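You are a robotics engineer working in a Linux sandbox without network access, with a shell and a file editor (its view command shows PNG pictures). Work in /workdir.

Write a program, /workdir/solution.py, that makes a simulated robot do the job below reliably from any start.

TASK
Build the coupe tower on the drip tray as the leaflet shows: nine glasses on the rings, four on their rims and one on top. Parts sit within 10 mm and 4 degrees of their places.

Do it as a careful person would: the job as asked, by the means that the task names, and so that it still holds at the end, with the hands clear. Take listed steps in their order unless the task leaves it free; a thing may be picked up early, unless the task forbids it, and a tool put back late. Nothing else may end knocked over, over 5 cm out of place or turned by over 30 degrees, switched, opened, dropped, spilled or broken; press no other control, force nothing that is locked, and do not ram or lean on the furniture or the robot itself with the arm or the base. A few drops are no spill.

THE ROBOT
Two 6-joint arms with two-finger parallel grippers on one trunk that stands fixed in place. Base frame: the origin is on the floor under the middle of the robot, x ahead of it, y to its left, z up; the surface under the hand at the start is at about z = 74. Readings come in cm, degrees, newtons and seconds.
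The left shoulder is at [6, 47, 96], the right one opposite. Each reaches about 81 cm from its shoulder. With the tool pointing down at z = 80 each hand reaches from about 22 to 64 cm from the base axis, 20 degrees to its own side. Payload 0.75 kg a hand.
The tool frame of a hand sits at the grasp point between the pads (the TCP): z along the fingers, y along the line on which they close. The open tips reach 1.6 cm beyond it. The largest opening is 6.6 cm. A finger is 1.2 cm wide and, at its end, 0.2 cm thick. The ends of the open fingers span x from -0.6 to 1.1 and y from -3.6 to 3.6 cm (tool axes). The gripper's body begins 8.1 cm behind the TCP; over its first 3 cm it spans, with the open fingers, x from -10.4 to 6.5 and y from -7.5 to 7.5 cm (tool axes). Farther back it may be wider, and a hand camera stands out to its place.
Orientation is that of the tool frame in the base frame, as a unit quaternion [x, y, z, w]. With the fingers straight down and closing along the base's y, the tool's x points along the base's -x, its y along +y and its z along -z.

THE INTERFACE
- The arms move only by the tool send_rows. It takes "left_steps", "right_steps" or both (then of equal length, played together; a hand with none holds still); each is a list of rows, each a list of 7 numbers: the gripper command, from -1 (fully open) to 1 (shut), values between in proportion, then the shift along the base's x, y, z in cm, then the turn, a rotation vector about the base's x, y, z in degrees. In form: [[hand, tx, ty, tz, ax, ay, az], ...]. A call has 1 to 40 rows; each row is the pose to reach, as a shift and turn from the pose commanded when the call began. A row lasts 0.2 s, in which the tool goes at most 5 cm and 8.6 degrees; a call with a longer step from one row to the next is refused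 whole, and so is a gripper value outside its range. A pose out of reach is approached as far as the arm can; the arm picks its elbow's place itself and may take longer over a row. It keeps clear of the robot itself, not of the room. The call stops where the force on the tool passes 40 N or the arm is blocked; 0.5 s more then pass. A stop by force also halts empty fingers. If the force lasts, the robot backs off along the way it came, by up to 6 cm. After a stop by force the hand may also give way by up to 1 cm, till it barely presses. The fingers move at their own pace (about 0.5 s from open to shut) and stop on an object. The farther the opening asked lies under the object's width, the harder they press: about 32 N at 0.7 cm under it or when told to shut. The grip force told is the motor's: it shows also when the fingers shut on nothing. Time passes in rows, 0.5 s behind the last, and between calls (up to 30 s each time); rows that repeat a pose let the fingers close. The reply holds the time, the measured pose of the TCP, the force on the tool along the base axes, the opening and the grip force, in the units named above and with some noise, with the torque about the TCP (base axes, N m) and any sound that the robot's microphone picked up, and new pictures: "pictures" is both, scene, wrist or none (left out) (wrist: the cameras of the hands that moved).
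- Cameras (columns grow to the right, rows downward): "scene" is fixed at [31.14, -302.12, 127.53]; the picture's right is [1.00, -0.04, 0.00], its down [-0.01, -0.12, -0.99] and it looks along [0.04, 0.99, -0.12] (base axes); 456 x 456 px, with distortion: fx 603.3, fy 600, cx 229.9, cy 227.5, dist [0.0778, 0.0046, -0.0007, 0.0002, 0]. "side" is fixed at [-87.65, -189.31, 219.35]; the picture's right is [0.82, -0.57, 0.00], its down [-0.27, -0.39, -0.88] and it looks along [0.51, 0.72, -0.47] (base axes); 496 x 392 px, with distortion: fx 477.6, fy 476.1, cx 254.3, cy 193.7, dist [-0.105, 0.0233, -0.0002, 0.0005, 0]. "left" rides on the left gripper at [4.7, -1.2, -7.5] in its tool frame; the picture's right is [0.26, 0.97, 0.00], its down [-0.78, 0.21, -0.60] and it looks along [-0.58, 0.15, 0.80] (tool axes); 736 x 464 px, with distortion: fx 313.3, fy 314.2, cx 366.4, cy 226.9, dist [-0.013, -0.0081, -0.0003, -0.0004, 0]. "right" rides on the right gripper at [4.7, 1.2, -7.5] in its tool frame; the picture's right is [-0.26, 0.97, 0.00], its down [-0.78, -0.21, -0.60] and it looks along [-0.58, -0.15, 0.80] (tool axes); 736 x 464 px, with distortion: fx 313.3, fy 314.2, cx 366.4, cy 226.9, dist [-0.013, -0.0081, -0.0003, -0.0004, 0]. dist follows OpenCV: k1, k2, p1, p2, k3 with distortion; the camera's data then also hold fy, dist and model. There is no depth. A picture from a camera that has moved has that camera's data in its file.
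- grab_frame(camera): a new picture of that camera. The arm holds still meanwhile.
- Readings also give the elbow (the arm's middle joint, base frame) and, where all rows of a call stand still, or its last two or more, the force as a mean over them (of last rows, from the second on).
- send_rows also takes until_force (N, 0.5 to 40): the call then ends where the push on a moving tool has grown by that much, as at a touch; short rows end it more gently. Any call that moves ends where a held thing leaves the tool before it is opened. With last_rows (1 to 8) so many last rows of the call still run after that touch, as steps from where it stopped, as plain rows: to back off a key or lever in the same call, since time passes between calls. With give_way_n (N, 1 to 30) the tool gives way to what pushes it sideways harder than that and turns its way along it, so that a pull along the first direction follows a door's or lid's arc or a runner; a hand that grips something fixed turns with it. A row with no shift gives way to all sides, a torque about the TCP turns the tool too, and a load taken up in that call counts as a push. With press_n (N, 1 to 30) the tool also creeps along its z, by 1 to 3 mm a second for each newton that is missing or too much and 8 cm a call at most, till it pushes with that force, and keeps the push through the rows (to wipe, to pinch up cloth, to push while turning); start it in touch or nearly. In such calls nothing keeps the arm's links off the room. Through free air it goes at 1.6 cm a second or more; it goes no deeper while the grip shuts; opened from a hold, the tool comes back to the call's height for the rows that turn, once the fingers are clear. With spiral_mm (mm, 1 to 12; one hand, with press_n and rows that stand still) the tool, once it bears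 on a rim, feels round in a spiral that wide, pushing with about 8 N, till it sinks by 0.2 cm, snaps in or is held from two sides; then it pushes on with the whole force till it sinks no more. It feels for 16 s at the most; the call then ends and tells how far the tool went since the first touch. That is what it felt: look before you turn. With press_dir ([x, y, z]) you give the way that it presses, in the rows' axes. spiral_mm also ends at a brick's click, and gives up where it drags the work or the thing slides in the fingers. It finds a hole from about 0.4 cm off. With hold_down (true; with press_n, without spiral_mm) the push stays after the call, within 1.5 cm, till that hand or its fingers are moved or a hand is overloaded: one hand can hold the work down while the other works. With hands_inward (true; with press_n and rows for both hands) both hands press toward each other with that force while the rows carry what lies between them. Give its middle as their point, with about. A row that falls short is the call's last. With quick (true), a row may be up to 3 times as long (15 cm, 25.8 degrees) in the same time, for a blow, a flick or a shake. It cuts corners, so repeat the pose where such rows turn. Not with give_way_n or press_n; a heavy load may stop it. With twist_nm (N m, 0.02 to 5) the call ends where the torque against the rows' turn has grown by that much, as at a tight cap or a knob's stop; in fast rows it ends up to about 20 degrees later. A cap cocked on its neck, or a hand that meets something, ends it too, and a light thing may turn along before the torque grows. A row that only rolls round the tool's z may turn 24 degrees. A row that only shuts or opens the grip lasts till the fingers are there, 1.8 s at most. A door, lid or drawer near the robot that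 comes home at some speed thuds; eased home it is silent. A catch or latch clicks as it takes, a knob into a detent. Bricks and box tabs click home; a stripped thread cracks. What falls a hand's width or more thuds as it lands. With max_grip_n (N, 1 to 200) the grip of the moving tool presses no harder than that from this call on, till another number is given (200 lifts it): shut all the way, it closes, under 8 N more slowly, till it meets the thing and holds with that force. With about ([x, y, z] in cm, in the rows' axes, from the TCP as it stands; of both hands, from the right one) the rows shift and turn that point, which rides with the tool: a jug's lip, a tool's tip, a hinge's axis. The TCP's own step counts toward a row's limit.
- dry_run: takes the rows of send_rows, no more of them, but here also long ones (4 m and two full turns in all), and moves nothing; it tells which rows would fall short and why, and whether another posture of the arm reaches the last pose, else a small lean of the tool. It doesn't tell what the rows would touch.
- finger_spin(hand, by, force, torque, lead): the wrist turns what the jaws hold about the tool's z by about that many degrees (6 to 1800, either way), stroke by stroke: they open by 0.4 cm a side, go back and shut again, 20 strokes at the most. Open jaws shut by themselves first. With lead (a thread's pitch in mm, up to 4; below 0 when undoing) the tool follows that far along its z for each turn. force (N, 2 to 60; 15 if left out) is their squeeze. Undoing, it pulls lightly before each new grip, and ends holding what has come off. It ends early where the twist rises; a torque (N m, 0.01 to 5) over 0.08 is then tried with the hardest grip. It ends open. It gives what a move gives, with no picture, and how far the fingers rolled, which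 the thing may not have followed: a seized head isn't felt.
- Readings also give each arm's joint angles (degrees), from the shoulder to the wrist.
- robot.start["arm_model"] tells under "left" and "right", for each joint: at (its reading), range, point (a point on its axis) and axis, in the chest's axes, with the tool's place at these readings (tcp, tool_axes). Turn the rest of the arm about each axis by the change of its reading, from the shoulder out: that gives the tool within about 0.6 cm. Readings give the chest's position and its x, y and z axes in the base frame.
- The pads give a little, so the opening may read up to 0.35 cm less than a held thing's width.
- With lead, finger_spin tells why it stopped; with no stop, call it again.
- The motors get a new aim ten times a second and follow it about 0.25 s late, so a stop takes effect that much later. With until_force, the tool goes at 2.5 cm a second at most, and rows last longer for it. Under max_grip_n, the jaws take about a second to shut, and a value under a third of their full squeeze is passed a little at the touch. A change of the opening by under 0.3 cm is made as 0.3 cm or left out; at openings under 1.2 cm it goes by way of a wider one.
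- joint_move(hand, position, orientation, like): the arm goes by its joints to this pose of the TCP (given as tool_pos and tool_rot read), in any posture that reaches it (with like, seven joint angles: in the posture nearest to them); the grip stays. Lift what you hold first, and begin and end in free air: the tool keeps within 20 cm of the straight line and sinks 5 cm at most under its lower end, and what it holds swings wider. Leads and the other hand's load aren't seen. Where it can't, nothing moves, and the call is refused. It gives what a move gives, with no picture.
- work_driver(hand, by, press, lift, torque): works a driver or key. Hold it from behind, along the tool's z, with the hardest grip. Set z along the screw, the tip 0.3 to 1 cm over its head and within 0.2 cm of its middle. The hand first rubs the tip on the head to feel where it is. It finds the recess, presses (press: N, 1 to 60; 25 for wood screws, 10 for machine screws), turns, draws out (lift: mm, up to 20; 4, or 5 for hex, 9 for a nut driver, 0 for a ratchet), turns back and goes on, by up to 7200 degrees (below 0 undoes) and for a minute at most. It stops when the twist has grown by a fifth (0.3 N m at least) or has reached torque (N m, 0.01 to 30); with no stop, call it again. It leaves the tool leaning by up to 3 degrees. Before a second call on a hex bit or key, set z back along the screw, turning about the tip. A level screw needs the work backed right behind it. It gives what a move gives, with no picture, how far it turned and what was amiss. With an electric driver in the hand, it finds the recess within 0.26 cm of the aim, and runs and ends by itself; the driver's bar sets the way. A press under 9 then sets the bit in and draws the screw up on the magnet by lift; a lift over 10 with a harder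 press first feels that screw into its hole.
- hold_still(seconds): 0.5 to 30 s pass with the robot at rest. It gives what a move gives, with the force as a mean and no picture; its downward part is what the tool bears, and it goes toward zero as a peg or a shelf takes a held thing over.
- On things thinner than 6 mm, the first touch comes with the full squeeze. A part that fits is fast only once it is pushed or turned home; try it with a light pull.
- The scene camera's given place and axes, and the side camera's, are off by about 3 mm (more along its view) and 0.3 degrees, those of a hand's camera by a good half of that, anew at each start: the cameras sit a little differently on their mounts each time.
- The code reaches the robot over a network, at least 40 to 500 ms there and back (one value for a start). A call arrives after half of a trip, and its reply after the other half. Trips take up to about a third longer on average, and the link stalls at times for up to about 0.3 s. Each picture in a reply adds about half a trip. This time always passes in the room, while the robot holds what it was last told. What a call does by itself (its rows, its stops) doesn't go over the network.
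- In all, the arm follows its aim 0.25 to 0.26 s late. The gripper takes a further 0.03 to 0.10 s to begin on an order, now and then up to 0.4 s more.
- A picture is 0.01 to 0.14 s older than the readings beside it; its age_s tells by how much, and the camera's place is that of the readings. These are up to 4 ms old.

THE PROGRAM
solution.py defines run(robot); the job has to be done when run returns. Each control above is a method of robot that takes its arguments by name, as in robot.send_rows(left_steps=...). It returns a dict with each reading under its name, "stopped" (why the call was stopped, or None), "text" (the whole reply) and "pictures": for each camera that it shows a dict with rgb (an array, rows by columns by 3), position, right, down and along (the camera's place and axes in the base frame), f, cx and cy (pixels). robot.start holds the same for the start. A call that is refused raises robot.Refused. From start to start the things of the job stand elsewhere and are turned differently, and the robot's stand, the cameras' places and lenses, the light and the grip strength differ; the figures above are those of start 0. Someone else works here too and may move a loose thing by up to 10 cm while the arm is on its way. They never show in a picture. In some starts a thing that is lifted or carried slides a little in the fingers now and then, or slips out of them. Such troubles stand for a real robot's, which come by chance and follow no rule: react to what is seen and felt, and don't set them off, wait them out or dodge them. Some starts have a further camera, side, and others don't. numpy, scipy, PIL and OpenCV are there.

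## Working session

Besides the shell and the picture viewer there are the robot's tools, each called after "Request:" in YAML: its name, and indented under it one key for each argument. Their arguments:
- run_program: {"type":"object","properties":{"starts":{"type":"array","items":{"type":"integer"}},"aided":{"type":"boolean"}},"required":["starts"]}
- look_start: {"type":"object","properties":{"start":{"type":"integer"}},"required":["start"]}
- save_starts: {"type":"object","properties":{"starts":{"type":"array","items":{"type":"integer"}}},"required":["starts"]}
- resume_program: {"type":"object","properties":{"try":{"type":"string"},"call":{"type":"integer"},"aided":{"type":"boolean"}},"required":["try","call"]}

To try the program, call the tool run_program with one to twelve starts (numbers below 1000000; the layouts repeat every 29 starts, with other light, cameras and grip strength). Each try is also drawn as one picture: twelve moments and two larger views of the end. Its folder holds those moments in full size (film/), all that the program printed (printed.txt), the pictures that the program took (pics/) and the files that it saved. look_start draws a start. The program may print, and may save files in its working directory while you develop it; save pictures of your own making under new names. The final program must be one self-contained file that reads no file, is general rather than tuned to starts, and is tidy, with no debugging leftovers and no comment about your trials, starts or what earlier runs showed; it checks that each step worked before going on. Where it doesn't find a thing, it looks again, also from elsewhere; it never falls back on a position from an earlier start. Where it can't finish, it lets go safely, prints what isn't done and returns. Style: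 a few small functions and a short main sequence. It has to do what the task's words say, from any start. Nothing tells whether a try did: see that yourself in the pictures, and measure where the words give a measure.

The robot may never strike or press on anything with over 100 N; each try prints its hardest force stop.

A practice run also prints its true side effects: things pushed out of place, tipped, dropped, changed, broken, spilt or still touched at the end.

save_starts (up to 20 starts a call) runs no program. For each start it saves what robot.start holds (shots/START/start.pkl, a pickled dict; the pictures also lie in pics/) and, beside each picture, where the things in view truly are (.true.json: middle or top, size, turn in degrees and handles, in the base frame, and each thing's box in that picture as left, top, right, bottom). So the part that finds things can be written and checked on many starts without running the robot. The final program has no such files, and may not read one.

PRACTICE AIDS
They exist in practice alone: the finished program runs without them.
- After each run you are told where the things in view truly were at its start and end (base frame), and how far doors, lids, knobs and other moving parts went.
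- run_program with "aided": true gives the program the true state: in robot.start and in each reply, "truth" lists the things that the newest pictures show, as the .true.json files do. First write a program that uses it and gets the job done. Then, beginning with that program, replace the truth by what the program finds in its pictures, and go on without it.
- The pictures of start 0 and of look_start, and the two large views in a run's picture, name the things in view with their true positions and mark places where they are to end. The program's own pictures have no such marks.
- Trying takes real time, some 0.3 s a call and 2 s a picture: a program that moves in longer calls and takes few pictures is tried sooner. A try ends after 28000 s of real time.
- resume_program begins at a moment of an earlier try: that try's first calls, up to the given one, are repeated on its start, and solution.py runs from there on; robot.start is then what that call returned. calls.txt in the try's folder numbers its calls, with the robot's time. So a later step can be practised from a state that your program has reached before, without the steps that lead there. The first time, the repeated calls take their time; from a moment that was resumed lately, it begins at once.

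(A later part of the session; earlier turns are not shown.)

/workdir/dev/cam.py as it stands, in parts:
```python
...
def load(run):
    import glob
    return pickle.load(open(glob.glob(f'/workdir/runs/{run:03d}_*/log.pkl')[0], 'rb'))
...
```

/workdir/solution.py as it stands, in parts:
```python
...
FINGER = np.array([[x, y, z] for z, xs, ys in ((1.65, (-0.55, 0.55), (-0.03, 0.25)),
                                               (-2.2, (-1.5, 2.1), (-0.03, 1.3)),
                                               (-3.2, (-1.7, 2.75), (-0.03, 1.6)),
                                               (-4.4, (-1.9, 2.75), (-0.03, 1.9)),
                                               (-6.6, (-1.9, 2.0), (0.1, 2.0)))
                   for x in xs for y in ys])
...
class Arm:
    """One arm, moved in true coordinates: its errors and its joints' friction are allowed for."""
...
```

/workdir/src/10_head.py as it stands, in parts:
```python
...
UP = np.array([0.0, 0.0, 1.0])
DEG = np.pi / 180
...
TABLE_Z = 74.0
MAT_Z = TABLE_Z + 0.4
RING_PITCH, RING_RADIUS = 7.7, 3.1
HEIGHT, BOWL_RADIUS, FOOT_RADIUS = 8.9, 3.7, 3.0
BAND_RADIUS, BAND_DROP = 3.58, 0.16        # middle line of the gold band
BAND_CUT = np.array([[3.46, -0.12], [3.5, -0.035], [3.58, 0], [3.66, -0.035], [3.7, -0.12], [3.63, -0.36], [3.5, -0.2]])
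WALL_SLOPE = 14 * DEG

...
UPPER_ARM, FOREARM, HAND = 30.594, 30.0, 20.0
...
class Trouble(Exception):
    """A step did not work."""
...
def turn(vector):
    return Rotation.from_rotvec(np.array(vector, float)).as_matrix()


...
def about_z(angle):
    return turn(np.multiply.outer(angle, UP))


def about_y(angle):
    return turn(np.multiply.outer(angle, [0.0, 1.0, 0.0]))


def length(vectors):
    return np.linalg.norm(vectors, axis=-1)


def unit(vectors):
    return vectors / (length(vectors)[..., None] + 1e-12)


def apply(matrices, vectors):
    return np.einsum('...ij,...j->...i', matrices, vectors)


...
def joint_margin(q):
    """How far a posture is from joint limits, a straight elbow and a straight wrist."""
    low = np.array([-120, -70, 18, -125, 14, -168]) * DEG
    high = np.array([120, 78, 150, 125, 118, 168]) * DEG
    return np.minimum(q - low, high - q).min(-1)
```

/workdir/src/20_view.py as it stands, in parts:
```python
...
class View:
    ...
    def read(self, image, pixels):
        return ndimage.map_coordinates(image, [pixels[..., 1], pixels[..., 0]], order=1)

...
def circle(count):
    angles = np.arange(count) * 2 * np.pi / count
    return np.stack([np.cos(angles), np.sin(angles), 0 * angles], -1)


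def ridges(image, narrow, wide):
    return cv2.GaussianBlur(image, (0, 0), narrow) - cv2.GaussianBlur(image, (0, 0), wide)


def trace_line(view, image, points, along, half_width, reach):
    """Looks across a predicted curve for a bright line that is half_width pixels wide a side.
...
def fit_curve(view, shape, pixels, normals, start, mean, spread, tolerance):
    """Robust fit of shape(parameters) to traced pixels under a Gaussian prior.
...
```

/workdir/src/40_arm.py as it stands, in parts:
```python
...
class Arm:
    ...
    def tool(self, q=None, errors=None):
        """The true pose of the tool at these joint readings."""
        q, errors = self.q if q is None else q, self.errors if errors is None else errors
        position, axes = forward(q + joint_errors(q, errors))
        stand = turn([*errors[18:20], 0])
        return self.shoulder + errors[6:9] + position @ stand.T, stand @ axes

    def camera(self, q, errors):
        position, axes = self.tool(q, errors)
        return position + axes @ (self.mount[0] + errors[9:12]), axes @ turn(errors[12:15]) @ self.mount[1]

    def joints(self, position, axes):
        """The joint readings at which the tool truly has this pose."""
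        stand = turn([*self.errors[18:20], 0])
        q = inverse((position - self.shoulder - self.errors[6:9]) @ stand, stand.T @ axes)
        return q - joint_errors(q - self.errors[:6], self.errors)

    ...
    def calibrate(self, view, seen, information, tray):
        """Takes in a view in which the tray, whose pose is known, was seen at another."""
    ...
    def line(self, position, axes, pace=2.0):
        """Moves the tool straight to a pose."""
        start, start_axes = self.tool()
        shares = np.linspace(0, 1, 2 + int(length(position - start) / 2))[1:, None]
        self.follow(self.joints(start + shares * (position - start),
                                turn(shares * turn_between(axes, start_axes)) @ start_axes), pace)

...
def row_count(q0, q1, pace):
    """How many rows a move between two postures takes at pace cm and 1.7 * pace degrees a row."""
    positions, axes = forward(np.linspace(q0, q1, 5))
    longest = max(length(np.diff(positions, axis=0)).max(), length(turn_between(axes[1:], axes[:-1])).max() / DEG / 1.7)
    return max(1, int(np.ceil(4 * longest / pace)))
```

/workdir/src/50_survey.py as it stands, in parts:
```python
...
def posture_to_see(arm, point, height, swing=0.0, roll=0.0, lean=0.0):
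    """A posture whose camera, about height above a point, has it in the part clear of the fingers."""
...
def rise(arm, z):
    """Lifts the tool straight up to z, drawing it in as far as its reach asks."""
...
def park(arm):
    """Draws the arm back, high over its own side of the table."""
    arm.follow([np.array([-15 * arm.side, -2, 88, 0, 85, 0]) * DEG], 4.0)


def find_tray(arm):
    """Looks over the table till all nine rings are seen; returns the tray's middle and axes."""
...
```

```bash
cd /workdir
cat > src/30_rims.py <<'E'

# ---------------------------------------------------------------- the coupes' rims

# How far a rim may be from where it is thought to be: shifts along its own axes, tilts about the first two.
STANDING = np.array([1, 1, 0.4, 0.5 * DEG, 0.5 * DEG])
LOOSE = np.array([1, 1, 1, 5 * DEG, 5 * DEG])
PINCHED = np.array([1, 0.3, 1, 2 * DEG, 10 * DEG])


class Rim:
    """A rim as fitted in one view: its middle, its axes, and how much of it was seen."""

    def __init__(self, middle, axes, in_view, traced):
        self.middle, self.axes, self.in_view, self.traced = middle, axes, in_view, traced
        self.found = in_view > 0.35 and traced > 0.5 * in_view
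        self.tilt = np.arccos(min(axes[2, 2], 1))


def fit_rim(view, middle, axes=np.eye(3), spread=STANDING, reaches=(8, 5, 3, 2)):
    """Fits the gold band near a pose, looking first as many pixels aside as the first reach."""
    outward, x = circle(120), np.zeros(5)
    cuts = outward[:, None] * BAND_CUT[:, :1] + UP * BAND_CUT[:, 1:]
    along, rows = np.cross(UP, outward) @ axes.T, np.arange(len(cuts))

    def posed(x, points):
        return middle + (x[:3] + points @ turn([*x[3:], 0]).T) @ axes.T

    for reach in reaches:
        across = (view.pixels(posed(x, cuts)) * view.normals(posed(x, cuts[:, 2]), along)[:, None]).sum(2)
        band = (cuts[rows, across.argmin(1)] + cuts[rows, across.argmax(1)]) / 2
        pixels, normals, contrast, free = trace_line(view, view.gold_or_glint if reach <= 3 else view.gold, posed(x, band),
                                                     along, np.minimum(np.ptp(across, axis=1) / 2, 12), reach)
        good = contrast > 0.1
        x, miss, _ = fit_curve(view, lambda x: posed(x, band[good]), pixels[good], normals[good],
                               x, 0, 0.3 * spread, max(0.7, reach / 3))
    return Rim(middle + axes @ x[:3], axes @ turn([*x[3:], 0]), free.mean(), (np.abs(miss) < 1.2).sum() / len(band))


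def best_rim(view, middle, axes=np.eye(3), spread=STANDING):
    """The best of a narrow, a wide and a very wide search."""
    rims = [fit_rim(view, middle, axes, spread, (40, 24, 14, 8, 5, 3, 2)[skip:]) for skip in (4, 2, 0)]
    return max(rims, key=lambda rim: rim.traced)


def search_rims(view, z, span=30):
    """All upright rims at height z within span of the spot under the camera."""
    cell = 0.15
    size = int(2 * span / cell)
    corner = np.array([*(view.position[:2] - span), z - BAND_DROP])
    plan, seen = view.plan(view.gold, corner, (size, size), cell)
    seen = ndimage.binary_erosion(seen, iterations=2).astype(np.float32)
    lines = np.clip(ridges(plan.astype(np.float32), 0.8, 3.0), -0.12, 0.12) * seen
    pattern = np.zeros((61, 61), np.float32)
    pattern[tuple(np.rint(circle(300)[:, :2] * BAND_RADIUS / cell + 30).astype(int).T)] = 1
    total, share = (cv2.filter2D(image, -1, pattern / pattern.sum(), borderType=cv2.BORDER_CONSTANT) for image in (lines, seen))
    score = cv2.GaussianBlur(total / np.maximum(share, 0.5), (0, 0), 1.0)
    peaks = np.argwhere((score == ndimage.maximum_filter(score, 21)) & (score > 0.025))
    rims = [fit_rim(view, np.array([*(corner[:2] + peak * cell), z]), spread=STANDING * [1, 1, 2, 1, 1], reaches=(5, 3, 2))
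            for peak in peaks]
    return [rim for rim in rims if rim.found and abs(rim.middle[2] - z) < 0.8]
E
cat > src/60_plan.py <<'E'

# ---------------------------------------------------------------- planning

# The leaflet's order, as row (far first), column and layer.
STEPS = [(row, column, 0) for row in (1, 0, -1) for column in (0, 1, -1)]
STEPS += [(row, column, 1) for row in (0.5, -0.5) for column in (0.5, -0.5)] + [(0, 0, 2)]
PITCH = RING_PITCH + 0.2                   # leaves a little more air between the bowls
CARRY_Z = MAT_Z + 2 * HEIGHT + 2.5         # a carried rim: its foot clears the coupes that stand
PINCH_OPENING = 2.3


class Table:
    """What stands where: the tray (middle, axes) and the rims of the spare coupes and of those in the tower."""

    def __init__(self):
        self.tray, self.spare, self.tower = None, [], []

    def place(self, step, pitch=PITCH):
        row, column, layer = STEPS[step]
        return self.tray[0] + self.tray[1] @ [row * pitch, column * pitch, (layer + 1) * HEIGHT]

    def from_tray(self, points):
        return (points - self.tray[0]) @ self.tray[1]

    def rims_but(self, rim):
        return np.array([other for other in self.spare + self.tower if length(other - rim) > 4]).reshape(-1, 3)


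class Grip:
    """The tool's pose against an upright coupe, measured from the middle of its rim."""

    def __init__(self, offset, axes):
        self.offset, self.axes = offset, axes

    def pose(self, rim, yaw, back=0.0):
        spin = about_z(yaw)
        return rim + apply(spin, self.offset - np.multiply.outer(back, self.axes[:, 2])), spin @ self.axes


def pinch(arm, lean):
    """One finger inside the bowl's wall and one outside, leaning along the rim."""
    out = np.array([0.0, -arm.side, 0.0])
    down = -UP * np.cos(WALL_SLOPE) - out * np.sin(WALL_SLOPE)
    y = -arm.side * (out * np.cos(WALL_SLOPE) - UP * np.sin(WALL_SLOPE))
    z = down * np.cos(lean) - np.array([np.sin(lean), 0, 0])
    axes = np.column_stack([np.cross(y, z), y, z])
    return Grip(out * WALL_RADIUS + down * 0.7 - axes @ [0.2, 0, 0.9], axes)


def hand_points():
    """Points on the hand (tool frame) and the room that each should keep."""
    fingers = np.vstack([np.linspace(FINGER[0], FINGER[1], 6), FINGER[2:4]]).reshape(-1, 3) + [0, PINCH_OPENING / 2, 0]
    rail = [[x, y, -8.1] for x in (-3, 3) for y in (2.5, 5, 7.5)]
    cameras = [[x, y, z] for x, z in ((-6, -8.1), (-8.9, -8.1), (-10.4, -9.5), (-10.4, -13), (6.5, -8.1), (5.3, -6.8)) for y in (0, 2.3)]
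    wrist = [[x, 3.5, z] for x in (-4, 4) for z in (-14, -19, -24)]
    half = np.vstack([fingers, rail, cameras, wrist])
    points = np.vstack([half, half * [1, -1, 1]])
    return points, np.clip(1.0 - 0.2 * points[:, 2], 1.0, 2.5)


HAND_POINTS, HAND_ROOM = hand_points()


def awkwardness(arm, table, rim, position, axes):
    """What speaks against tool poses at the coupe with this rim: joint limits, other coupes, the leaflet."""
    margin = joint_margin(arm.joints(position, axes)) / DEG
    cost = np.maximum(12 - margin, 0) ** 2 / 10 + 1000 * (margin < 0)
    points = position[..., None, :] + HAND_POINTS @ np.swapaxes(axes, -1, -2)
    others = table.rims_but(rim)
    others = others[length(others[:, None, :2] - position.reshape(-1, 3)[:, :2]).min(1, initial=99) < 24]
    apart = points[..., None, :] - others
    gap = np.hypot(np.maximum(length(apart[..., :2]) - BOWL_RADIUS, 0), np.maximum(apart[..., 2], 0)).min(-1, initial=9)
    squeeze = np.maximum(1 - gap / HAND_ROOM, 0).max(-1)
    cost += 60 * squeeze ** 2 + 1000 * (squeeze > 0.8)
    local, own = table.from_tray(points), table.from_tray(rim)
    into_leaflet = np.minimum(np.minimum(local[..., 0] - 13 - 0.15 * local[..., 2], 29 - local[..., 2]),
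                              min(abs(own[1]), 40) - np.abs(local[..., 1]) if own[0] > 13 else 9)
    return cost + np.maximum(into_leaflet, 0).max(-1) ** 2 / 2


class Move:
    """One coupe's way from where it stands to its place, with the handiest turn of the hand at both ends."""

    def __init__(self, arm, table, step, rim, lean):
        self.arm, self.table, self.rim, self.grip = arm, table, rim, pinch(arm, lean)
        self.place = table.place(step)
        self.free_side = table.tray[1] @ unit(np.array([-1, np.sign(STEPS[step][1]) or arm.side, 0]))
        self.is_nudge = length(rim - self.place) < 3
        self.carry_z = max(CARRY_Z, self.place[2] + 3)
        self.yaw, self.cost = self.best_yaw(rim, rim + UP * (1 if self.is_nudge else CARRY_Z - rim[2]))

    def best_yaw(self, rim, above):
        """The yaw at which the hand can best go in and out at a rim, and hold the coupe above it."""
        toward = rim - self.arm.shoulder
        yaws = np.arctan2(toward[1], toward[0]) + np.arange(-140, 141, 7)[:, None] * DEG
        rims, backs = np.array([rim, rim, rim, rim, above]), np.array([0, 2, 5, 9, 0])
        costs = awkwardness(self.arm, self.table, rim, *self.grip.pose(rims, yaws, backs)).max(1)
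        costs = ndimage.uniform_filter1d(np.minimum(costs, 30), 3) / 2 + costs + np.linspace(-1, 1, len(costs)) ** 2
        return yaws[costs.argmin(), 0], costs.min()

    def gate(self, z):
        """A point in front of the leaflet, on the way from the coupe to the shoulder."""
        toward = (self.arm.shoulder - self.rim) * [1, 1, 0]
        return np.array([*self.rim[:2], z]) + toward * max(self.rim[0] - self.table.tray[0][0] - 2, 0) / -toward[0]

    def route(self):
        """Rims and yaws from above the coupe's spot to beside its place, and what speaks against them."""
        if self.is_nudge:
            return self.place[None] + UP, np.array([self.yaw]), 0
        entry = np.array([*(self.place + 4 * self.free_side)[:2], self.carry_z])
        yaw, cost = self.best_yaw(self.place, entry)
        corners = [[*self.rim[:2], CARRY_Z, self.yaw], [*self.gate(self.carry_z), self.yaw], [*entry, yaw],
                   [*(self.place + 1.2 * self.free_side + 3 * UP), yaw]]
        path = np.vstack([np.linspace(a, b, 2 + int(length(np.subtract(b, a) * [1, 1, 1, 20]) / 3))[1:]
                          for a, b in zip(corners, corners[1:])])
        poses = self.grip.pose(path[:, :3], path[:, 3])
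        q = self.arm.joints(*poses)
        cost += np.maximum(12 - joint_margin(q).min() / DEG, 0) ** 2 / 20 + 1000 * (joint_margin(q).min() < -3 * DEG)
        return path[:, :3], path[:, 3], cost + 1000 * (np.abs(np.diff(q, axis=0)).max() > 50 * DEG)


def plan(arms, table, step, rims):
    """The handiest move of one of these coupes to a step's place. Each arm serves its own side if it can."""
    row, column, layer = STEPS[step]
    nearer = 1 if table.tray[0][1] > 0 else -1
    side = np.sign(column) or (nearer if row == 1 or layer == 2 else -nearer)
    best = (900, None)
    for arm in sorted(arms, key=lambda arm: arm.side != side):
        for rim in sorted(rims, key=lambda rim: length(table.from_tray(rim) * [0.3, 1, 0])):
            local = table.from_tray(rim)
            rank = 100 * (arm.side != side) + 100 * (local[1] * arm.side < -10) + length(local * [0.3, 1, 0]) / 3
            for lean in (0, -12, 12, -22, 22, -30, -37):
                if rank + (lean / 16) ** 2 < best[0]:
                    move = Move(arm, table, step, rim, lean * DEG)
                    cost = rank + (lean / 16) ** 2 + move.cost
                    cost += move.route()[2] if cost < best[0] else 0
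                    if cost < best[0]:
                        best = (cost, move)
    if best[1] is None:
        raise Trouble('no coupe can be brought to the next place')
    return best[1]
E
python3 - <<'E'
s=open('/workdir/src/10_head.py').read()
s=s.replace("WALL_SLOPE = 14 * DEG","WALL_RADIUS, WALL_SLOPE = 3.38, 14 * DEG    # the bowl's wall as it lies between the pads")
open('/workdir/src/10_head.py','w').write(s)
E
cat > src/70_build.py <<'E'

# ---------------------------------------------------------------- moving a coupe

def look_at(arm, point, height=26, roll=0.0):
    arm.follow([posture_to_see(arm, point, height, roll=roll)], 4.0)
    return arm.look()


def survey(arms, table):
    """Looks over the table, from more places each time, till all fourteen coupes are known."""
    spots = [(-8, 24), (8, 24), (22, 28), (18, 42), (4, 40), (-10, 40)]
    more = [(0, 18), (0, 32), (14, 32), (28, 36), (10, 50), (-4, 50), (-16, 32), (-18, 18), (-18, 4), (-2, 4)]
    rims = []
    for places, roll in ((spots, 0), (more, 0), (spots + more, 60)):
        for arm in arms:
            for x, y in places:
                view = look_at(arm, table.tray[0] + [x, y * arm.side, HEIGHT], 27, roll * DEG * arm.side)
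                rims += search_rims(view, TABLE_Z + HEIGHT)
            park(arm)
        table.spare = []
        for rim in sorted(rims, key=lambda rim: -rim.traced):
            if all(length((rim.middle - known)[:2]) > 5 for known in table.spare + table.tower):
                table.spare.append(rim.middle)
        if len(table.spare + table.tower) >= len(STEPS):
            return


def pick_up(move):
    """Closes in on the coupe by sight and pinches its wall."""
    arm, rim = move.arm, move.rim
    arm.fingers(PINCH_OPENING)
    arm.follow([arm.joints(*move.grip.pose(move.gate(rim[2] + 5), move.yaw, 9))], 4.0)
    for back, looks in ((9, True), (4, True), (2, False), (0.7, False), (0, True)):
        arm.line(*move.grip.pose(rim, move.yaw, back), 3.0 if back > 3 else 1.0)
        if looks:
            seen = best_rim(arm.look(), rim)
            if not seen.found or length(seen.middle - rim) > (1.5 if back else 0.6):
                raise Trouble('a coupe is not where it was')
            rim = seen.middle
    arm.fingers(0)
    if arm.width < 0.15:
        raise Trouble('the fingers shut on nothing')


def measure_grip(move):
    """Sees how the coupe sits in the fingers just now."""
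    view = move.arm.look()
    position, axes = view.tool
    glass = axes @ move.grip.axes.T
    rim = best_rim(view, position - glass @ move.grip.offset, glass, PINCHED)
    note('held', rim=rim.__dict__, look=view.index, grip=(move.grip.offset, move.grip.axes))
    if rim.found:
        move.grip = Grip(rim.axes.T @ (position - rim.middle), rim.axes.T @ axes)
    elif move.arm.width < 0.15:
        raise Trouble('the coupe has left the fingers')


def carry(move):
    """Lifts the coupe, brings it to its place and lowers it till its foot touches."""
    arm = move.arm
    position, axes = arm.tool()
    arm.line(position + UP * (0.8 if move.is_nudge else 2), axes, 1.0)
    measure_grip(move)
    if not move.is_nudge:
        arm.line(*move.grip.pose(np.array([*move.rim[:2], CARRY_Z]), move.yaw))
        measure_grip(move)
    rims, yaws, _ = move.route()
    arm.follow(arm.joints(*move.grip.pose(rims, yaws)))
    for height in (1.2, 0.4, -0.1):
        measure_grip(move)
        arm.line(*move.grip.pose(move.place + UP * height + move.free_side * 0.35 * max(height, 0), yaws[-1]), 0.8)
    measure_grip(move)


def let_go(arm):
    """Opens the fingers and draws them out along their length."""
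    arm.fingers(PINCH_OPENING)
    position, axes = arm.tool()
    for back, pace in ((1.0, 0.8), (3, 1.0), (9, 3.0)):
        arm.line(position - back * axes[:, 2], axes, pace)


def inspect(arm, table, step):
    """Measures every coupe in this step's layer; returns the first step whose coupe is off its place, or None."""
    steps = [s for s in range(step, -1, -1) if STEPS[s][2] == STEPS[step][2]]
    rims = {}
    for roll in (0, 60):
        for target in steps:
            if target not in rims:
                view = look_at(arm, table.tower[target], 22, roll * DEG * arm.side)
                for s in steps:
                    rim = best_rim(view, table.tower[s], spread=LOOSE) if s == target else fit_rim(view, table.tower[s], spread=LOOSE)
                    if s not in rims and rim.found and rim.in_view > 0.65:
                        rims[s] = rim
    note('inspect', step=step, rims={s: r.__dict__ for s, r in rims.items()})
    for s in sorted(steps):
        if s not in rims:
            raise Trouble(f'coupe {s + 1} is not on the tower')
        table.tower[s] = rims[s].middle
    print(step, arm.name, (rims[step].middle - table.place(step)).round(2), round(rims[step].tilt / DEG, 1))


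def run(robot):
    arms = [Arm(robot, name) for name in ('left', 'right')]
    for arm in arms:
        arm.resync()
        rise(arm, 102)
        park(arm)
    table = Table()
    table.tray = find_tray(arms[0])
    note('tray', tray=table.tray)
    for arm in arms:
        calibrate(arm, table.tray)
        park(arm)
    survey(arms, table)
    print(len(table.spare), 'coupes')
    for step in range(len(STEPS)):
        for attempt in range(3):
            move = plan(arms, table, step, table.spare)
            note('plan', step=step, arm=move.arm.name, rim=move.rim, yaw=move.yaw, grip=(move.grip.offset, move.grip.axes), cost=move.cost, place=move.place)
            try:
                pick_up(move)
                carry(move)
                let_go(move.arm)
                break
            except Trouble as trouble:
                print(step, trouble)
                move.arm.look()
                let_go(move.arm)
                park(move.arm)
                survey(arms, table)
        else:
            return
        table.spare = [rim for rim in table.spare if rim is not move.rim]
        table.tower.append(move.place)
        inspect(move.arm, table, step)
        park(move.arm)
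E
cat > dev/mock.py <<'E'
# kinematic dry run of the planner and all motions on the 29 layouts, with true obstacles
import json,glob,sys,time,pickle
src=''.join(open(f).read() for f in sorted(glob.glob('/workdir/src/*.py')))
exec(compile(src,'src','exec'))
np.set_printoptions(precision=1,suppress=True,linewidth=220)
def note(*a,**k): pass
def layout(s):
    T={}
    for f in glob.glob(f'/workdir/shots/{s}/pics/*.true.json'):
        for t in json.load(open(f))['things']: T[(t['name'],tuple(t['centre']))]=t
    T=list(T.values())
    tr=[t for t in T if t['name']=='drip tray']; tray=np.array((tr[0]['centre'][:2] if tr else [48.5,7])+[MAT_Z])
    lf=[t for t in T if t['name'].startswith('tower')]
    lf=(np.array(lf[0]['centre']),(lf[0]['yaw']+90)*DEG) if lf else (np.array([tray[0]+27,tray[1],87.3]),0)
    return tray,lf,[np.array(t['centre'][:2]+[82.9]) for t in T if t['name']=='coupe'],pickle.load(open(f'/workdir/shots/{s}/start.pkl','rb'))
def leaf_gap(P,lf):
    l=(P-[*lf[0][:2],74])@about_z(lf[1]); x,y,z=l.T
    def seg(a,b):
        a,b=np.array(a),np.array(b); p=np.c_[x,z]; t=np.clip((p-a)@(b-a)/((b-a)@(b-a)),0,1); return length(p-a-t[:,None]*(b-a))
    d=np.minimum(seg((-9.65,0),(LT,26.5)),seg((9.65,0),(LT,26.5)))
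    d[(z<26.5)&(x>-9.65+(LT+9.65)*z/26.5)&(x<9.65+(LT-9.65)*z/26.5)]=0
    return np.hypot(d,np.maximum(abs(y)-21,0)).min()
LT=2.0
def cyl_gap(P,rims):
    if not len(rims): return 99
    a=P[:,None]-np.array(rims); r=length(a[...,:2]); z=a[...,2]
    return np.hypot(np.maximum(r-3.7,0),np.maximum(z,0)).min()
class R:
    Refused=Exception
class MArm(Arm):
    def resync(s): pass
    def fingers(s,o):
        s.opening=s.width=max(o,.35); W=s.W; p,a=s.tool()
        if o==0:
            i=int(length(np.array(W['g'])-p).argmin()); g=W['g'].pop(i); W['held']=(a.T@(g-p),a.T)
        elif W['held'] is not None:
            W['g'].append(p+a@W['held'][0]); W['held']=None
    def follow(s,path,pace=3):
        W=s.W; by=sys._getframe(1); by=by.f_back if by.f_code.co_name in('line',) else by; name=by.f_code.co_name
        if name in('look_at','park'): name+='<'+by.f_back.f_code.co_name
        for old,new in zip([s.q,*path],path):
            n=row_count(old,new,2.0); W['rows']+=row_count(old,new,pace)
            for q in np.linspace(old,new,n+1)[1:]:
                p,a=s.tool(q); H=HAND_POINTS.copy(); f=H[:,2]>-6.7; H[f,1]+=np.sign(H[f,1])*(s.opening-PINCH_OPENING)/2
                wr=p-a[:,2]*20; el=s.shoulder+(about_z(q[0])@about_y(q[1]))[:,2]*UPPER_ARM
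                P=np.vstack([p+H@a.T,np.linspace(wr,el,8)-UP*4])
                G=W['g']; near=[g for g in G if not(name in('pick_up','let_go','put_down') and length(np.cross(g-p,a[:,2]))<4.6 and (g-p)@a[:,2]>-1.5)]
                def rec(k,v):
                    if v<W['min'].get(k,(99,))[0]: W['min'][k]=(round(float(v),1),name,len([g for g in G if abs(g[:2]-W['tray'][:2]).max()<10]))
                rec('tip',cyl_gap(P[:len(H)][f],near)); rec('body',cyl_gap(np.vstack([P[:len(H)][~f],P[len(H):]]),G)); rec('leaf',leaf_gap(P,W['lf'])); rec('joint',joint_margin(q)/DEG if name not in('rise','park<run') or W['n'] else 99)
                if W['held'] is not None:
                    g=p+a@W['held'][0]; Q=np.vstack([g+circle(16)*3.7,g+circle(16)*3-UP*8.9]); rec('gleaf',leaf_gap(Q,W['lf']))
                    if length(g-W['place'])>3.2: rec('glass',cyl_gap(Q,G))
        s.q=path[-1]
    def look(s):
        v=R(); v.tool=s.tool(); v.index=0; v.arm=s; return v
def best_rim(view,middle,axes=np.eye(3),*a,**k): return Rim(middle,axes,1,1)
fit_rim=best_rim
def search_rims(view,z,*a): return [Rim(g,np.eye(3),1,1) for g in view.arm.W['g'] if abs(g[2]-z)<1]
def calibrate_mock(arm,tray):
    for height, swing, roll, lean in [(32, 0, 0, 10), (28, 20, 50, 15), (23, -15, 95, 25), (32, 10, 130, 10), (23, 25, 80, 35), (25, -25, 20, 30),(23, 10, -40, 10), (34, -20, -90, 25), (24, 15, -100, 30), (26, 0, -80, 10)]:
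        arm.follow([posture_to_see(arm, tray[0], height, swing * DEG, roll * DEG, lean * DEG)], 4.0)
def sim(s,verbose=False):
    tray,lf,G,st=layout(s); r=R(); r.start=st
    W=dict(g=list(G),held=None,lf=lf,min={},rows=0,tray=tray,n=0)
    arms=[MArm(r,n) for n in('left','right')]
    for a in arms: a.W=W; rise(a,102); park(a)
    W['n']=1
    t=Table(); t.tray=(tray,np.eye(3))
    for a in arms: calibrate_mock(a,t.tray); park(a)
    survey(arms,t); out=[]; t0=time.time()
    for step in range(len(G)):
        m=plan(arms,t,step,t.spare); W['place']=m.place
        lean=np.arcsin(-m.grip.axes[0,2])/DEG; out.append(f"{m.arm.name[0]}{lean:.0f}:{m.cost:.0f}+{m.route()[2]:.0f}")
        pick_up(m); carry(m); let_go(m.arm)
        t.spare=[g for g in t.spare if g is not m.rim]; t.tower.append(m.place)
        look_at(m.arm,m.place,22); park(m.arm)
    print(s,len(G),W['rows'],round(time.time()-t0),' '.join(out)); print('   ',W['min'],flush=True)
if __name__=='__main__':
    for s in map(int,sys.argv[1:]):
        try: sim(s)
        except Trouble as e: print(s,'TROUBLE',e)
E
cd dev; time python3 mock.py 22 6 1 11
```

```text
Traceback (most recent call last):
  File "/workdir/dev/mock.py", line 81, in <module>
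    try: sim(s)
         ~~~^^^
  File "/workdir/dev/mock.py", line 73, in sim
    m=plan(arms,t,step,t.spare); W['place']=m.place
  File "src", line 648, in plan
  File "src", line 604, in __init__
  File "src", line 611, in best_yaw
  File "src", line 550, in pose
  File "src", line 46, in about_z
    P=np.vstack([p+H@a.T,np.linspace(wr,el,8)-UP*4])
    ^^^^^^^^^^^^^^^^^^^^^^^^^^^^^
  File "src", line 38, in turn
    def follow(s,path,pace=3):
           ^^^^^^^^^^^^^^^^^^^
  File "scipy/spatial/transform/_rotation.pyx", line 1280, in scipy.spatial.transform._rotation.Rotation.from_rotvec
ValueError: Expected `rot_vec` to have shape (3,) or (N, 3), got (41, 1, 3)

real	0m0.641s
user	0m0.681s
sys	0m0.065s
```

```bash
cd /workdir; python3 - <<'E'
s=open('/workdir/src/10_head.py').read()
s=s.replace("""    return Rotation.from_rotvec(np.array(vector, float)).as_matrix()
""","""    vector = np.array(vector, float)
    return Rotation.from_rotvec(vector.reshape(-1, 3)).as_matrix().reshape(*vector.shape, 3)
""")
open('/workdir/src/10_head.py','w').write(s)
E
cd dev; time python3 mock.py 22 6 1 11
```

```text
22 14 1450 3 l-37:0+0 l-12:0+0 r-22:0+1 r-22:0+0 l0:0+0 r0:0+0 r0:-0+0 l0:0+0 r0:0+0 l-22:0+0 r-30:0+0 l0:0+0 r0:-0+0 l-37:4+0
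    {'tip': (1.9, 'carry', 7), 'body': (3.1, 'pick_up', 0), 'leaf': (3.7, 'pick_up', 13), 'joint': (9.2, 'carry', 2), 'gleaf': (0.0, 'carry', 13), 'glass': (2.1, 'carry', 1)}
6 14 1434 2 l0:0+0 l0:0+0 r-22:-0+0 r-22:0+1 l0:0+0 r0:0+0 r0:-0+0 l0:0+0 r0:0+0 l0:0+0 r-30:0+0 l0:0+0 r-37:9+0 l-37:36+0
    {'tip': (1.7, 'carry', 12), 'body': (4.3, 'carry', 2), 'leaf': (5.4, 'pick_up', 13), 'joint': (1.0, 'carry', 13), 'gleaf': (5.4, 'carry', 2), 'glass': (2.1, 'carry', 1)}
1 14 1373 2 l0:-0+0 l0:0+0 r0:-0+0 r0:0+0 l0:0+0 r0:-0+0 r0:-0+0 l0:0+0 r0:0+0 l-12:2+0 r0:0+0 l0:-0+0 r0:0+0 l0:0+0
    {'tip': (2.0, 'carry', 7), 'body': (6.1, 'pick_up', 4), 'leaf': (8.4, 'pick_up', 6), 'joint': (11.9, 'let_go', 14), 'gleaf': (4.3, 'carry', 2), 'glass': (2.1, 'carry', 1)}
11 14 1410 2 l0:0+0 l0:0+0 r0:0+0 r0:0+0 l0:0+0 r0:0+0 r0:0+0 l0:0+0 r0:0+0 l0:0+0 r0:1+0 l-12:5+0 r0:0+0 l-37:13+0
    {'tip': (2.0, 'carry', 7), 'body': (5.9, 'pick_up', 13), 'leaf': (5.5, 'pick_up', 13), 'joint': (10.5, 'carry', 11), 'gleaf': (4.5, 'carry', 13), 'glass': (2.1, 'carry', 1)}
real	0m10.328s
user	0m10.190s
sys	0m0.340s
```

```bash
cd /workdir/dev; (python3 mock.py 0 2 3 4 5 7 8 9 10 12 13 14 > /tmp/a.txt &  python3 mock.py 15 16 17 18 19 20 21 23 24 25 26 27 28 > /tmp/b.txt; wait); cat /tmp/a.txt /tmp/b.txt
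```

```text
0 14 1431 2 l0:-0+0 l0:0+0 r-22:0+0 r-22:-0+1 l0:0+0 r0:0+0 r0:-0+0 l0:-0+0 r0:0+0 l0:1+0 r-30:4+0 l0:-0+0 r0:0+0 l-37:17+0
    {'tip': (1.8, 'carry', 7), 'body': (4.6, 'pick_up', 10), 'leaf': (4.6, 'pick_up', 10), 'joint': (10.0, 'carry', 3), 'gleaf': (2.3, 'carry', 10), 'glass': (2.1, 'carry', 1)}
2 14 1341 2 r0:-0+0 l0:0+0 r0:0+0 l0:0+0 l0:0+0 r0:0+0 l0:-0+0 l0:0+0 r0:0+0 l0:0+0 r0:-0+0 l0:-0+0 r0:0+0 r-37:6+0
    {'tip': (1.8, 'carry', 2), 'body': (5.9, 'pick_up', 13), 'leaf': (9.0, 'look_at<survey', 0), 'joint': (12.1, 'look_at<sim', 10), 'gleaf': (4.8, 'carry', 1), 'glass': (2.1, 'carry', 1)}
3 14 1355 2 r0:-0+0 l0:0+0 r0:0+0 l0:-0+0 l0:0+0 r0:0+0 l0:0+0 l0:0+0 r0:0+0 l0:0+0 r0:0+0 l-22:1+-0 r0:0+0 r-37:1+0
    {'tip': (1.8, 'carry', 2), 'body': (5.9, 'pick_up', 13), 'leaf': (8.9, 'pick_up', 5), 'joint': (11.3, 'look_at<sim', 10), 'gleaf': (5.6, 'carry', 5), 'glass': (2.1, 'carry', 1)}
4 14 1470 2 l0:0+0 l0:0+0 r0:0+0 r0:0+0 l0:-0+0 r0:0+0 r0:0+0 l0:0+0 r0:0+0 l0:0+0 r0:-0+0 l0:1+0 r0:1+0 l0:-0+0
    {'tip': (2.0, 'carry', 7), 'body': (6.2, 'pick_up', 0), 'leaf': (6.6, 'pick_up', 11), 'joint': (9.5, 'pick_up', 12), 'gleaf': (3.4, 'carry', 11), 'glass': (2.1, 'carry', 1)}
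5 14 1349 2 l0:0+0 l0:0+0 r0:0+0 r0:0+0 l0:0+0 r0:0+0 r0:0+0 l0:0+0 r0:0+0 l0:0+0 r0:1+0 l0:0+0 r0:0+0 l-37:3+-0
    {'tip': (1.8, 'carry', 4), 'body': (5.9, 'pick_up', 13), 'leaf': (6.3, 'carry', 13), 'joint': (10.8, 'look_at<sim', 14), 'gleaf': (2.9, 'carry', 13), 'glass': (2.1, 'carry', 1)}
7 14 1370 2 l0:0+0 l0:0+0 r0:0+0 r0:0+0 l0:-0+0 r0:0+0 r0:0+0 l0:0+0 r0:0+0 l0:-0+0 r0:0+0 l0:0+0 r-22:1+0 l-22:2+0
    {'tip': (1.8, 'carry', 4), 'body': (6.3, 'pick_up', 3), 'leaf': (8.3, 'pick_up', 13), 'joint': (10.6, 'look_at<sim', 14), 'gleaf': (4.0, 'carry', 3), 'glass': (2.1, 'carry', 1)}
8 14 1455 2 l0:0+0 l0:-0+0 r0:0+0 r0:0+0 l0:0+0 r0:0+0 r0:0+0 l0:0+0 r0:2+0 l0:2+0 r0:0+0 l0:0+0 r0:0+0 l0:0+0
    {'tip': (2.0, 'carry', 7), 'body': (6.0, 'pick_up', 4), 'leaf': (9.7, 'pick_up', 4), 'joint': (9.5, 'pick_up', 9), 'gleaf': (5.8, 'carry', 4), 'glass': (2.1, 'carry', 1)}
9 14 1380 2 r0:0+0 l0:0+0 r0:0+0 l0:0+0 l0:-0+0 r0:0+0 l0:0+0 l0:0+0 r0:0+0 l0:0+0 r0:0+0 l-12:2+0 r0:0+0 r-22:1+0
    {'tip': (1.8, 'carry', 2), 'body': (6.1, 'pick_up', 3), 'leaf': (9.9, 'pick_up', 3), 'joint': (11.0, 'look_at<sim', 10), 'gleaf': (4.7, 'carry', 2), 'glass': (2.1, 'carry', 1)}
10 14 1406 2 r0:0+0 l0:0+0 r0:0+0 l0:-0+0 l0:0+0 r-12:2+0 l0:0+0 l0:0+0 r0:0+0 l0:0+0 r0:0+0 l0:1+0 r0:0+0 r0:0+0
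    {'tip': (1.8, 'carry', 2), 'body': (6.1, 'pick_up', 3), 'leaf': (7.9, 'pick_up', 5), 'joint': (7.3, 'pick_up', 11), 'gleaf': (4.8, 'carry', 5), 'glass': (2.1, 'carry', 1)}
12 14 1397 2 l0:-0+0 l0:-0+0 r0:0+0 r0:0+0 l0:0+0 r0:0+0 r0:0+0 l0:0+0 r0:0+0 l0:0+0 r0:0+0 l0:0+0 r-22:5+-0 l-37:5+0
    {'tip': (1.9, 'carry', 12), 'body': (5.9, 'pick_up', 13), 'leaf': (7.9, 'pick_up', 13), 'joint': (12.2, 'look_at<survey', 0), 'gleaf': (4.3, 'carry', 2), 'glass': (2.1, 'carry', 1)}
13 14 1467 2 l0:0+0 l0:0+0 r0:-0+0 r0:0+0 l0:0+0 r0:0+0 r0:0+0 l0:-0+0 r0:1+0 l0:0+0 r0:0+0 l-12:3+0 r0:0+0 l0:0+0
    {'tip': (2.0, 'carry', 7), 'body': (6.0, 'pick_up', 4), 'leaf': (7.7, 'pick_up', 11), 'joint': (10.1, 'pick_up', 8), 'gleaf': (4.6, 'carry', 8), 'glass': (2.1, 'carry', 1)}
14 14 1328 2 l0:0+0 l0:-0+0 r0:0+0 r0:0+0 l0:0+0 r0:0+0 r0:0+0 l0:0+0 r0:0+0 l0:-0+0 r0:0+0 l-12:2+0 r0:0+0 l0:-0+0
    {'tip': (1.8, 'carry', 4), 'body': (6.0, 'pick_up', 11), 'leaf': (8.1, 'pick_up', 11), 'joint': (10.9, 'look_at<sim', 14), 'gleaf': (4.4, 'carry', 2), 'glass': (2.1, 'carry', 1)}
15 14 1405 2 r0:0+0 l0:0+0 r0:0+0 l0:-0+0 l0:0+0 r0:-0+0 l0:-0+0 l0:0+0 r0:0+0 l0:-0+0 r0:0+0 l-22:1+-0 r-12:2+0 r0:0+0
    {'tip': (1.8, 'carry', 2), 'body': (6.1, 'pick_up', 4), 'leaf': (9.1, 'pick_up', 4), 'joint': (11.1, 'look_at<sim', 10), 'gleaf': (5.0, 'carry', 4), 'glass': (2.1, 'carry', 1)}
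16 14 1393 2 r0:0+0 l0:0+0 r0:0+0 l0:0+0 l0:-0+0 r0:0+0 l0:0+0 l0:0+0 r0:0+0 l0:0+0 r0:0+0 l-12:4+0 r0:0+0 r0:0+0
    {'tip': (1.8, 'carry', 2), 'body': (6.4, 'pick_up', 0), 'leaf': (11.0, 'pick_up', 8), 'joint': (10.7, 'look_at<sim', 10), 'gleaf': (5.6, 'carry', 8), 'glass': (2.1, 'carry', 1)}
17 14 1369 2 l0:0+0 l0:-0+0 r0:0+0 r0:0+0 l0:0+0 r0:-0+0 r0:0+0 l0:0+0 r0:0+0 l0:-0+0 r0:0+0 l0:0+0 r-12:4+0 l-22:1+0
    {'tip': (1.8, 'carry', 4), 'body': (6.0, 'pick_up', 5), 'leaf': (6.7, 'pick_up', 12), 'joint': (10.6, 'look_at<sim', 14), 'gleaf': (4.5, 'carry', 12), 'glass': (2.1, 'carry', 1)}
18 14 1413 2 r0:0+0 l0:0+0 r0:0+0 l0:0+0 l0:0+0 r0:0+0 l0:0+0 l-12:2+0 r0:0+0 l0:0+0 r-12:2+0 l0:0+0 r0:0+0 r0:0+0
    {'tip': (1.8, 'carry', 2), 'body': (5.3, 'pick_up', 10), 'leaf': (6.2, 'pick_up', 10), 'joint': (11.0, 'look_at<sim', 10), 'gleaf': (3.8, 'carry', 10), 'glass': (2.1, 'carry', 1)}
19 14 1503 2 l0:0+0 l0:0+0 r-22:-0+0 r-22:-0+1 l0:0+0 r0:-0+0 r0:0+0 l0:-0+0 r0:0+0 l0:0+0 r-30:0+0 l0:1+0 r0:0+0 l0:0+0
    {'tip': (1.8, 'carry', 7), 'body': (4.2, 'pick_up', 2), 'leaf': (9.6, 'pick_up', 11), 'joint': (10.0, 'carry', 3), 'gleaf': (5.8, 'carry', 11), 'glass': (2.1, 'carry', 0)}
20 14 1372 2 r0:0+0 l0:0+0 r0:0+0 l0:-0+0 l0:0+0 r0:0+0 l0:0+0 l0:0+0 r0:0+0 l0:0+0 r0:0+0 l-12:2+0 r0:0+0 r-22:1+0
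    {'tip': (1.8, 'carry', 2), 'body': (6.2, 'pick_up', 4), 'leaf': (7.9, 'pick_up', 8), 'joint': (11.3, 'look_at<sim', 10), 'gleaf': (3.3, 'carry', 2), 'glass': (2.1, 'carry', 1)}
21 14 1410 2 l0:0+0 l0:0+0 r0:0+0 r0:0+0 l0:0+0 r0:0+0 r0:0+0 l0:-0+0 r0:0+0 l-22:1+0 r0:0+0 l0:0+0 r-12:5+0 l0:0+0
    {'tip': (1.8, 'carry', 4), 'body': (4.4, 'pick_up', 9), 'leaf': (6.7, 'pick_up', 9), 'joint': (10.6, 'look_at<sim', 14), 'gleaf': (3.3, 'carry', 9), 'glass': (2.1, 'carry', 1)}
23 14 1394 2 l0:0+0 l0:-0+0 r0:0+0 r0:0+0 l0:0+0 r0:0+0 r0:0+0 l0:0+0 r0:0+0 l0:0+0 r-12:2+0 l0:-0+0 r0:0+0 l-12:7+0
    {'tip': (2.0, 'carry', 7), 'body': (6.2, 'pick_up', 2), 'leaf': (7.0, 'pick_up', 10), 'joint': (8.4, 'carry', 13), 'gleaf': (5.1, 'carry', 13), 'glass': (1.9, 'carry', 2)}
24 14 1382 2 r0:-0+0 l0:0+0 r0:0+0 l0:0+0 l0:-0+0 r0:0+0 l0:0+0 l0:0+0 r-12:2+-0 l0:-0+0 r0:0+0 l-22:1+-0 r0:0+0 r0:2+0
    {'tip': (1.8, 'carry', 2), 'body': (6.2, 'pick_up', 1), 'leaf': (5.4, 'pick_up', 8), 'joint': (11.4, 'look_at<sim', 10), 'gleaf': (2.6, 'carry', 8), 'glass': (2.1, 'carry', 1)}
25 14 1380 2 l0:0+0 l0:0+0 r0:0+0 r0:0+0 l0:0+0 r0:0+0 r0:0+0 l0:0+0 r0:0+-0 l0:0+0 r0:0+0 l0:0+0 r0:0+0 l-12:2+0
    {'tip': (2.0, 'carry', 4), 'body': (6.2, 'pick_up', 2), 'leaf': (7.8, 'pick_up', 13), 'joint': (7.8, 'park<sim', 0), 'gleaf': (5.7, 'carry', 1), 'glass': (2.1, 'carry', 1)}
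26 14 1386 2 l0:-0+0 l0:0+0 r0:-0+0 r0:0+0 l0:-0+0 r0:0+0 r0:0+0 l0:0+0 r0:0+0 l0:0+0 r0:0+0 l0:0+0 r0:0+0 l-37:3+0
    {'tip': (2.0, 'carry', 7), 'body': (5.9, 'pick_up', 13), 'leaf': (11.3, 'pick_up', 3), 'joint': (12.2, 'calibrate_mock', 0), 'gleaf': (5.0, 'carry', 3), 'glass': (2.0, 'carry', 1)}
27 14 1396 2 r0:0+0 l0:0+0 r0:0+0 l0:0+0 l0:-0+0 r0:0+0 l0:0+0 l0:0+0 r0:0+0 l0:-0+0 r0:0+0 l0:1+0 r0:0+0 r-22:1+0
    {'tip': (1.8, 'carry', 2), 'body': (6.0, 'pick_up', 5), 'leaf': (9.0, 'pick_up', 5), 'joint': (11.7, 'look_at<sim', 10), 'gleaf': (3.6, 'carry', 5), 'glass': (2.1, 'carry', 1)}
28 14 1407 2 l0:0+0 l0:0+0 r0:0+0 r0:-0+0 l0:0+0 r0:0+0 r0:0+0 l0:-0+0 r0:-0+0 l0:-0+0 r0:0+0 l0:0+0 r-37:4+1 l0:1+0
    {'tip': (1.7, 'carry', 12), 'body': (5.9, 'pick_up', 12), 'leaf': (8.3, 'pick_up', 12), 'joint': (6.7, 'carry', 12), 'gleaf': (4.2, 'carry', 12), 'glass': (2.1, 'carry', 1)}
```

```bash
cd /workdir; python3 - <<'E'
s=open('/workdir/src/60_plan.py').read()
a=s.index("    for arm in sorted(arms, key"); b=s.index("            for lean in (0,")
s=s[:a]+'''    for arm in sorted(arms, key=lambda arm: arm.side != side):
        for rim in rims:
            aside = table.from_tray(rim)[1] * arm.side
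            ease = min(abs(aside) - 16, 64 - length((rim - arm.shoulder)[:2]))
            rank = 100 * (arm.side != side) + 100 * (aside < -10) + (ease + 10) / 2
'''+s[b:]
open('/workdir/src/60_plan.py','w').write(s)
E
cat > dev/build.sh <<'E'
#!/bin/bash
cd /workdir; cat src/*.py dev/harness.py > solution.py; python3 -c "import ast;ast.parse(open('solution.py').read())"; wc -l solution.py
E
chmod +x dev/build.sh; dev/build.sh; cd dev; python3 mock.py 22 6 0 11 5 28
```

```text
842 solution.py
22 14 1406 4 l-37:4+0 l-12:0+0 r-22:0+1 r-22:0+0 l0:0+0 r0:0+0 r0:-0+0 l0:0+0 r0:0+0 l-22:-0+0 r-30:0+0 l0:0+0 r0:0+0 l-30:0+0
    {'tip': (1.9, 'carry', 7), 'body': (3.0, 'pick_up', 0), 'leaf': (3.7, 'pick_up', 0), 'joint': (9.2, 'carry', 2), 'gleaf': (0.0, 'carry', 0), 'glass': (1.9, 'carry', 4)}
6 14 1440 3 l0:0+0 l0:0+0 r-22:-0+0 r-22:0+1 l0:0+0 r0:0+0 r0:-0+0 l0:0+0 r0:0+0 l0:0+0 r-37:9+0 l0:0+0 r0:0+0 l-37:36+0
    {'tip': (1.8, 'carry', 10), 'body': (4.3, 'carry', 2), 'leaf': (5.4, 'pick_up', 13), 'joint': (1.0, 'carry', 13), 'gleaf': (5.4, 'carry', 2), 'glass': (2.1, 'carry', 1)}
0 14 1455 3 l0:-0+0 l0:0+0 r-22:0+0 r-22:-0+1 l0:0+0 r0:0+0 r0:0+0 l0:1+0 r-30:4+0 l0:-0+0 r-30:0+0 l0:-0+0 r0:0+0 l-37:17+0
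    {'tip': (1.8, 'carry', 8), 'body': (3.5, 'pick_up', 10), 'leaf': (4.6, 'pick_up', 8), 'joint': (10.0, 'carry', 3), 'gleaf': (2.3, 'carry', 8), 'glass': (2.1, 'carry', 1)}
11 14 1414 3 l0:0+0 l0:0+0 r0:0+0 r0:0+0 l0:0+0 r0:0+0 r0:1+0 l0:0+0 r0:0+0 l-12:5+0 r0:0+0 l0:0+0 r0:0+0 l-37:13+0
    {'tip': (2.0, 'carry', 7), 'body': (5.9, 'pick_up', 13), 'leaf': (5.5, 'pick_up', 13), 'joint': (10.5, 'carry', 9), 'gleaf': (4.5, 'carry', 13), 'glass': (2.1, 'carry', 1)}
5 14 1364 3 l0:0+0 l0:0+0 r0:0+0 r0:0+0 l0:0+0 r0:0+0 r0:1+0 l0:0+0 r0:0+0 l0:0+0 r0:0+0 l0:0+0 r0:0+0 l-37:3+-0
    {'tip': (1.8, 'carry', 4), 'body': (5.9, 'pick_up', 13), 'leaf': (6.3, 'carry', 13), 'joint': (10.8, 'look_at<sim', 14), 'gleaf': (2.9, 'carry', 13), 'glass': (2.1, 'carry', 1)}
28 14 1443 2 l0:0+0 l0:0+0 r0:-0+0 r0:0+0 l0:0+0 r0:0+0 r0:0+0 l0:1+0 r0:-0+0 l0:-0+0 r-37:4+0 l0:-0+0 r0:0+0 l0:0+0
    {'tip': (1.8, 'carry', 10), 'body': (5.9, 'pick_up', 10), 'leaf': (8.3, 'pick_up', 10), 'joint': (9.7, 'carry', 10), 'gleaf': (4.2, 'carry', 10), 'glass': (2.1, 'carry', 1)}
```

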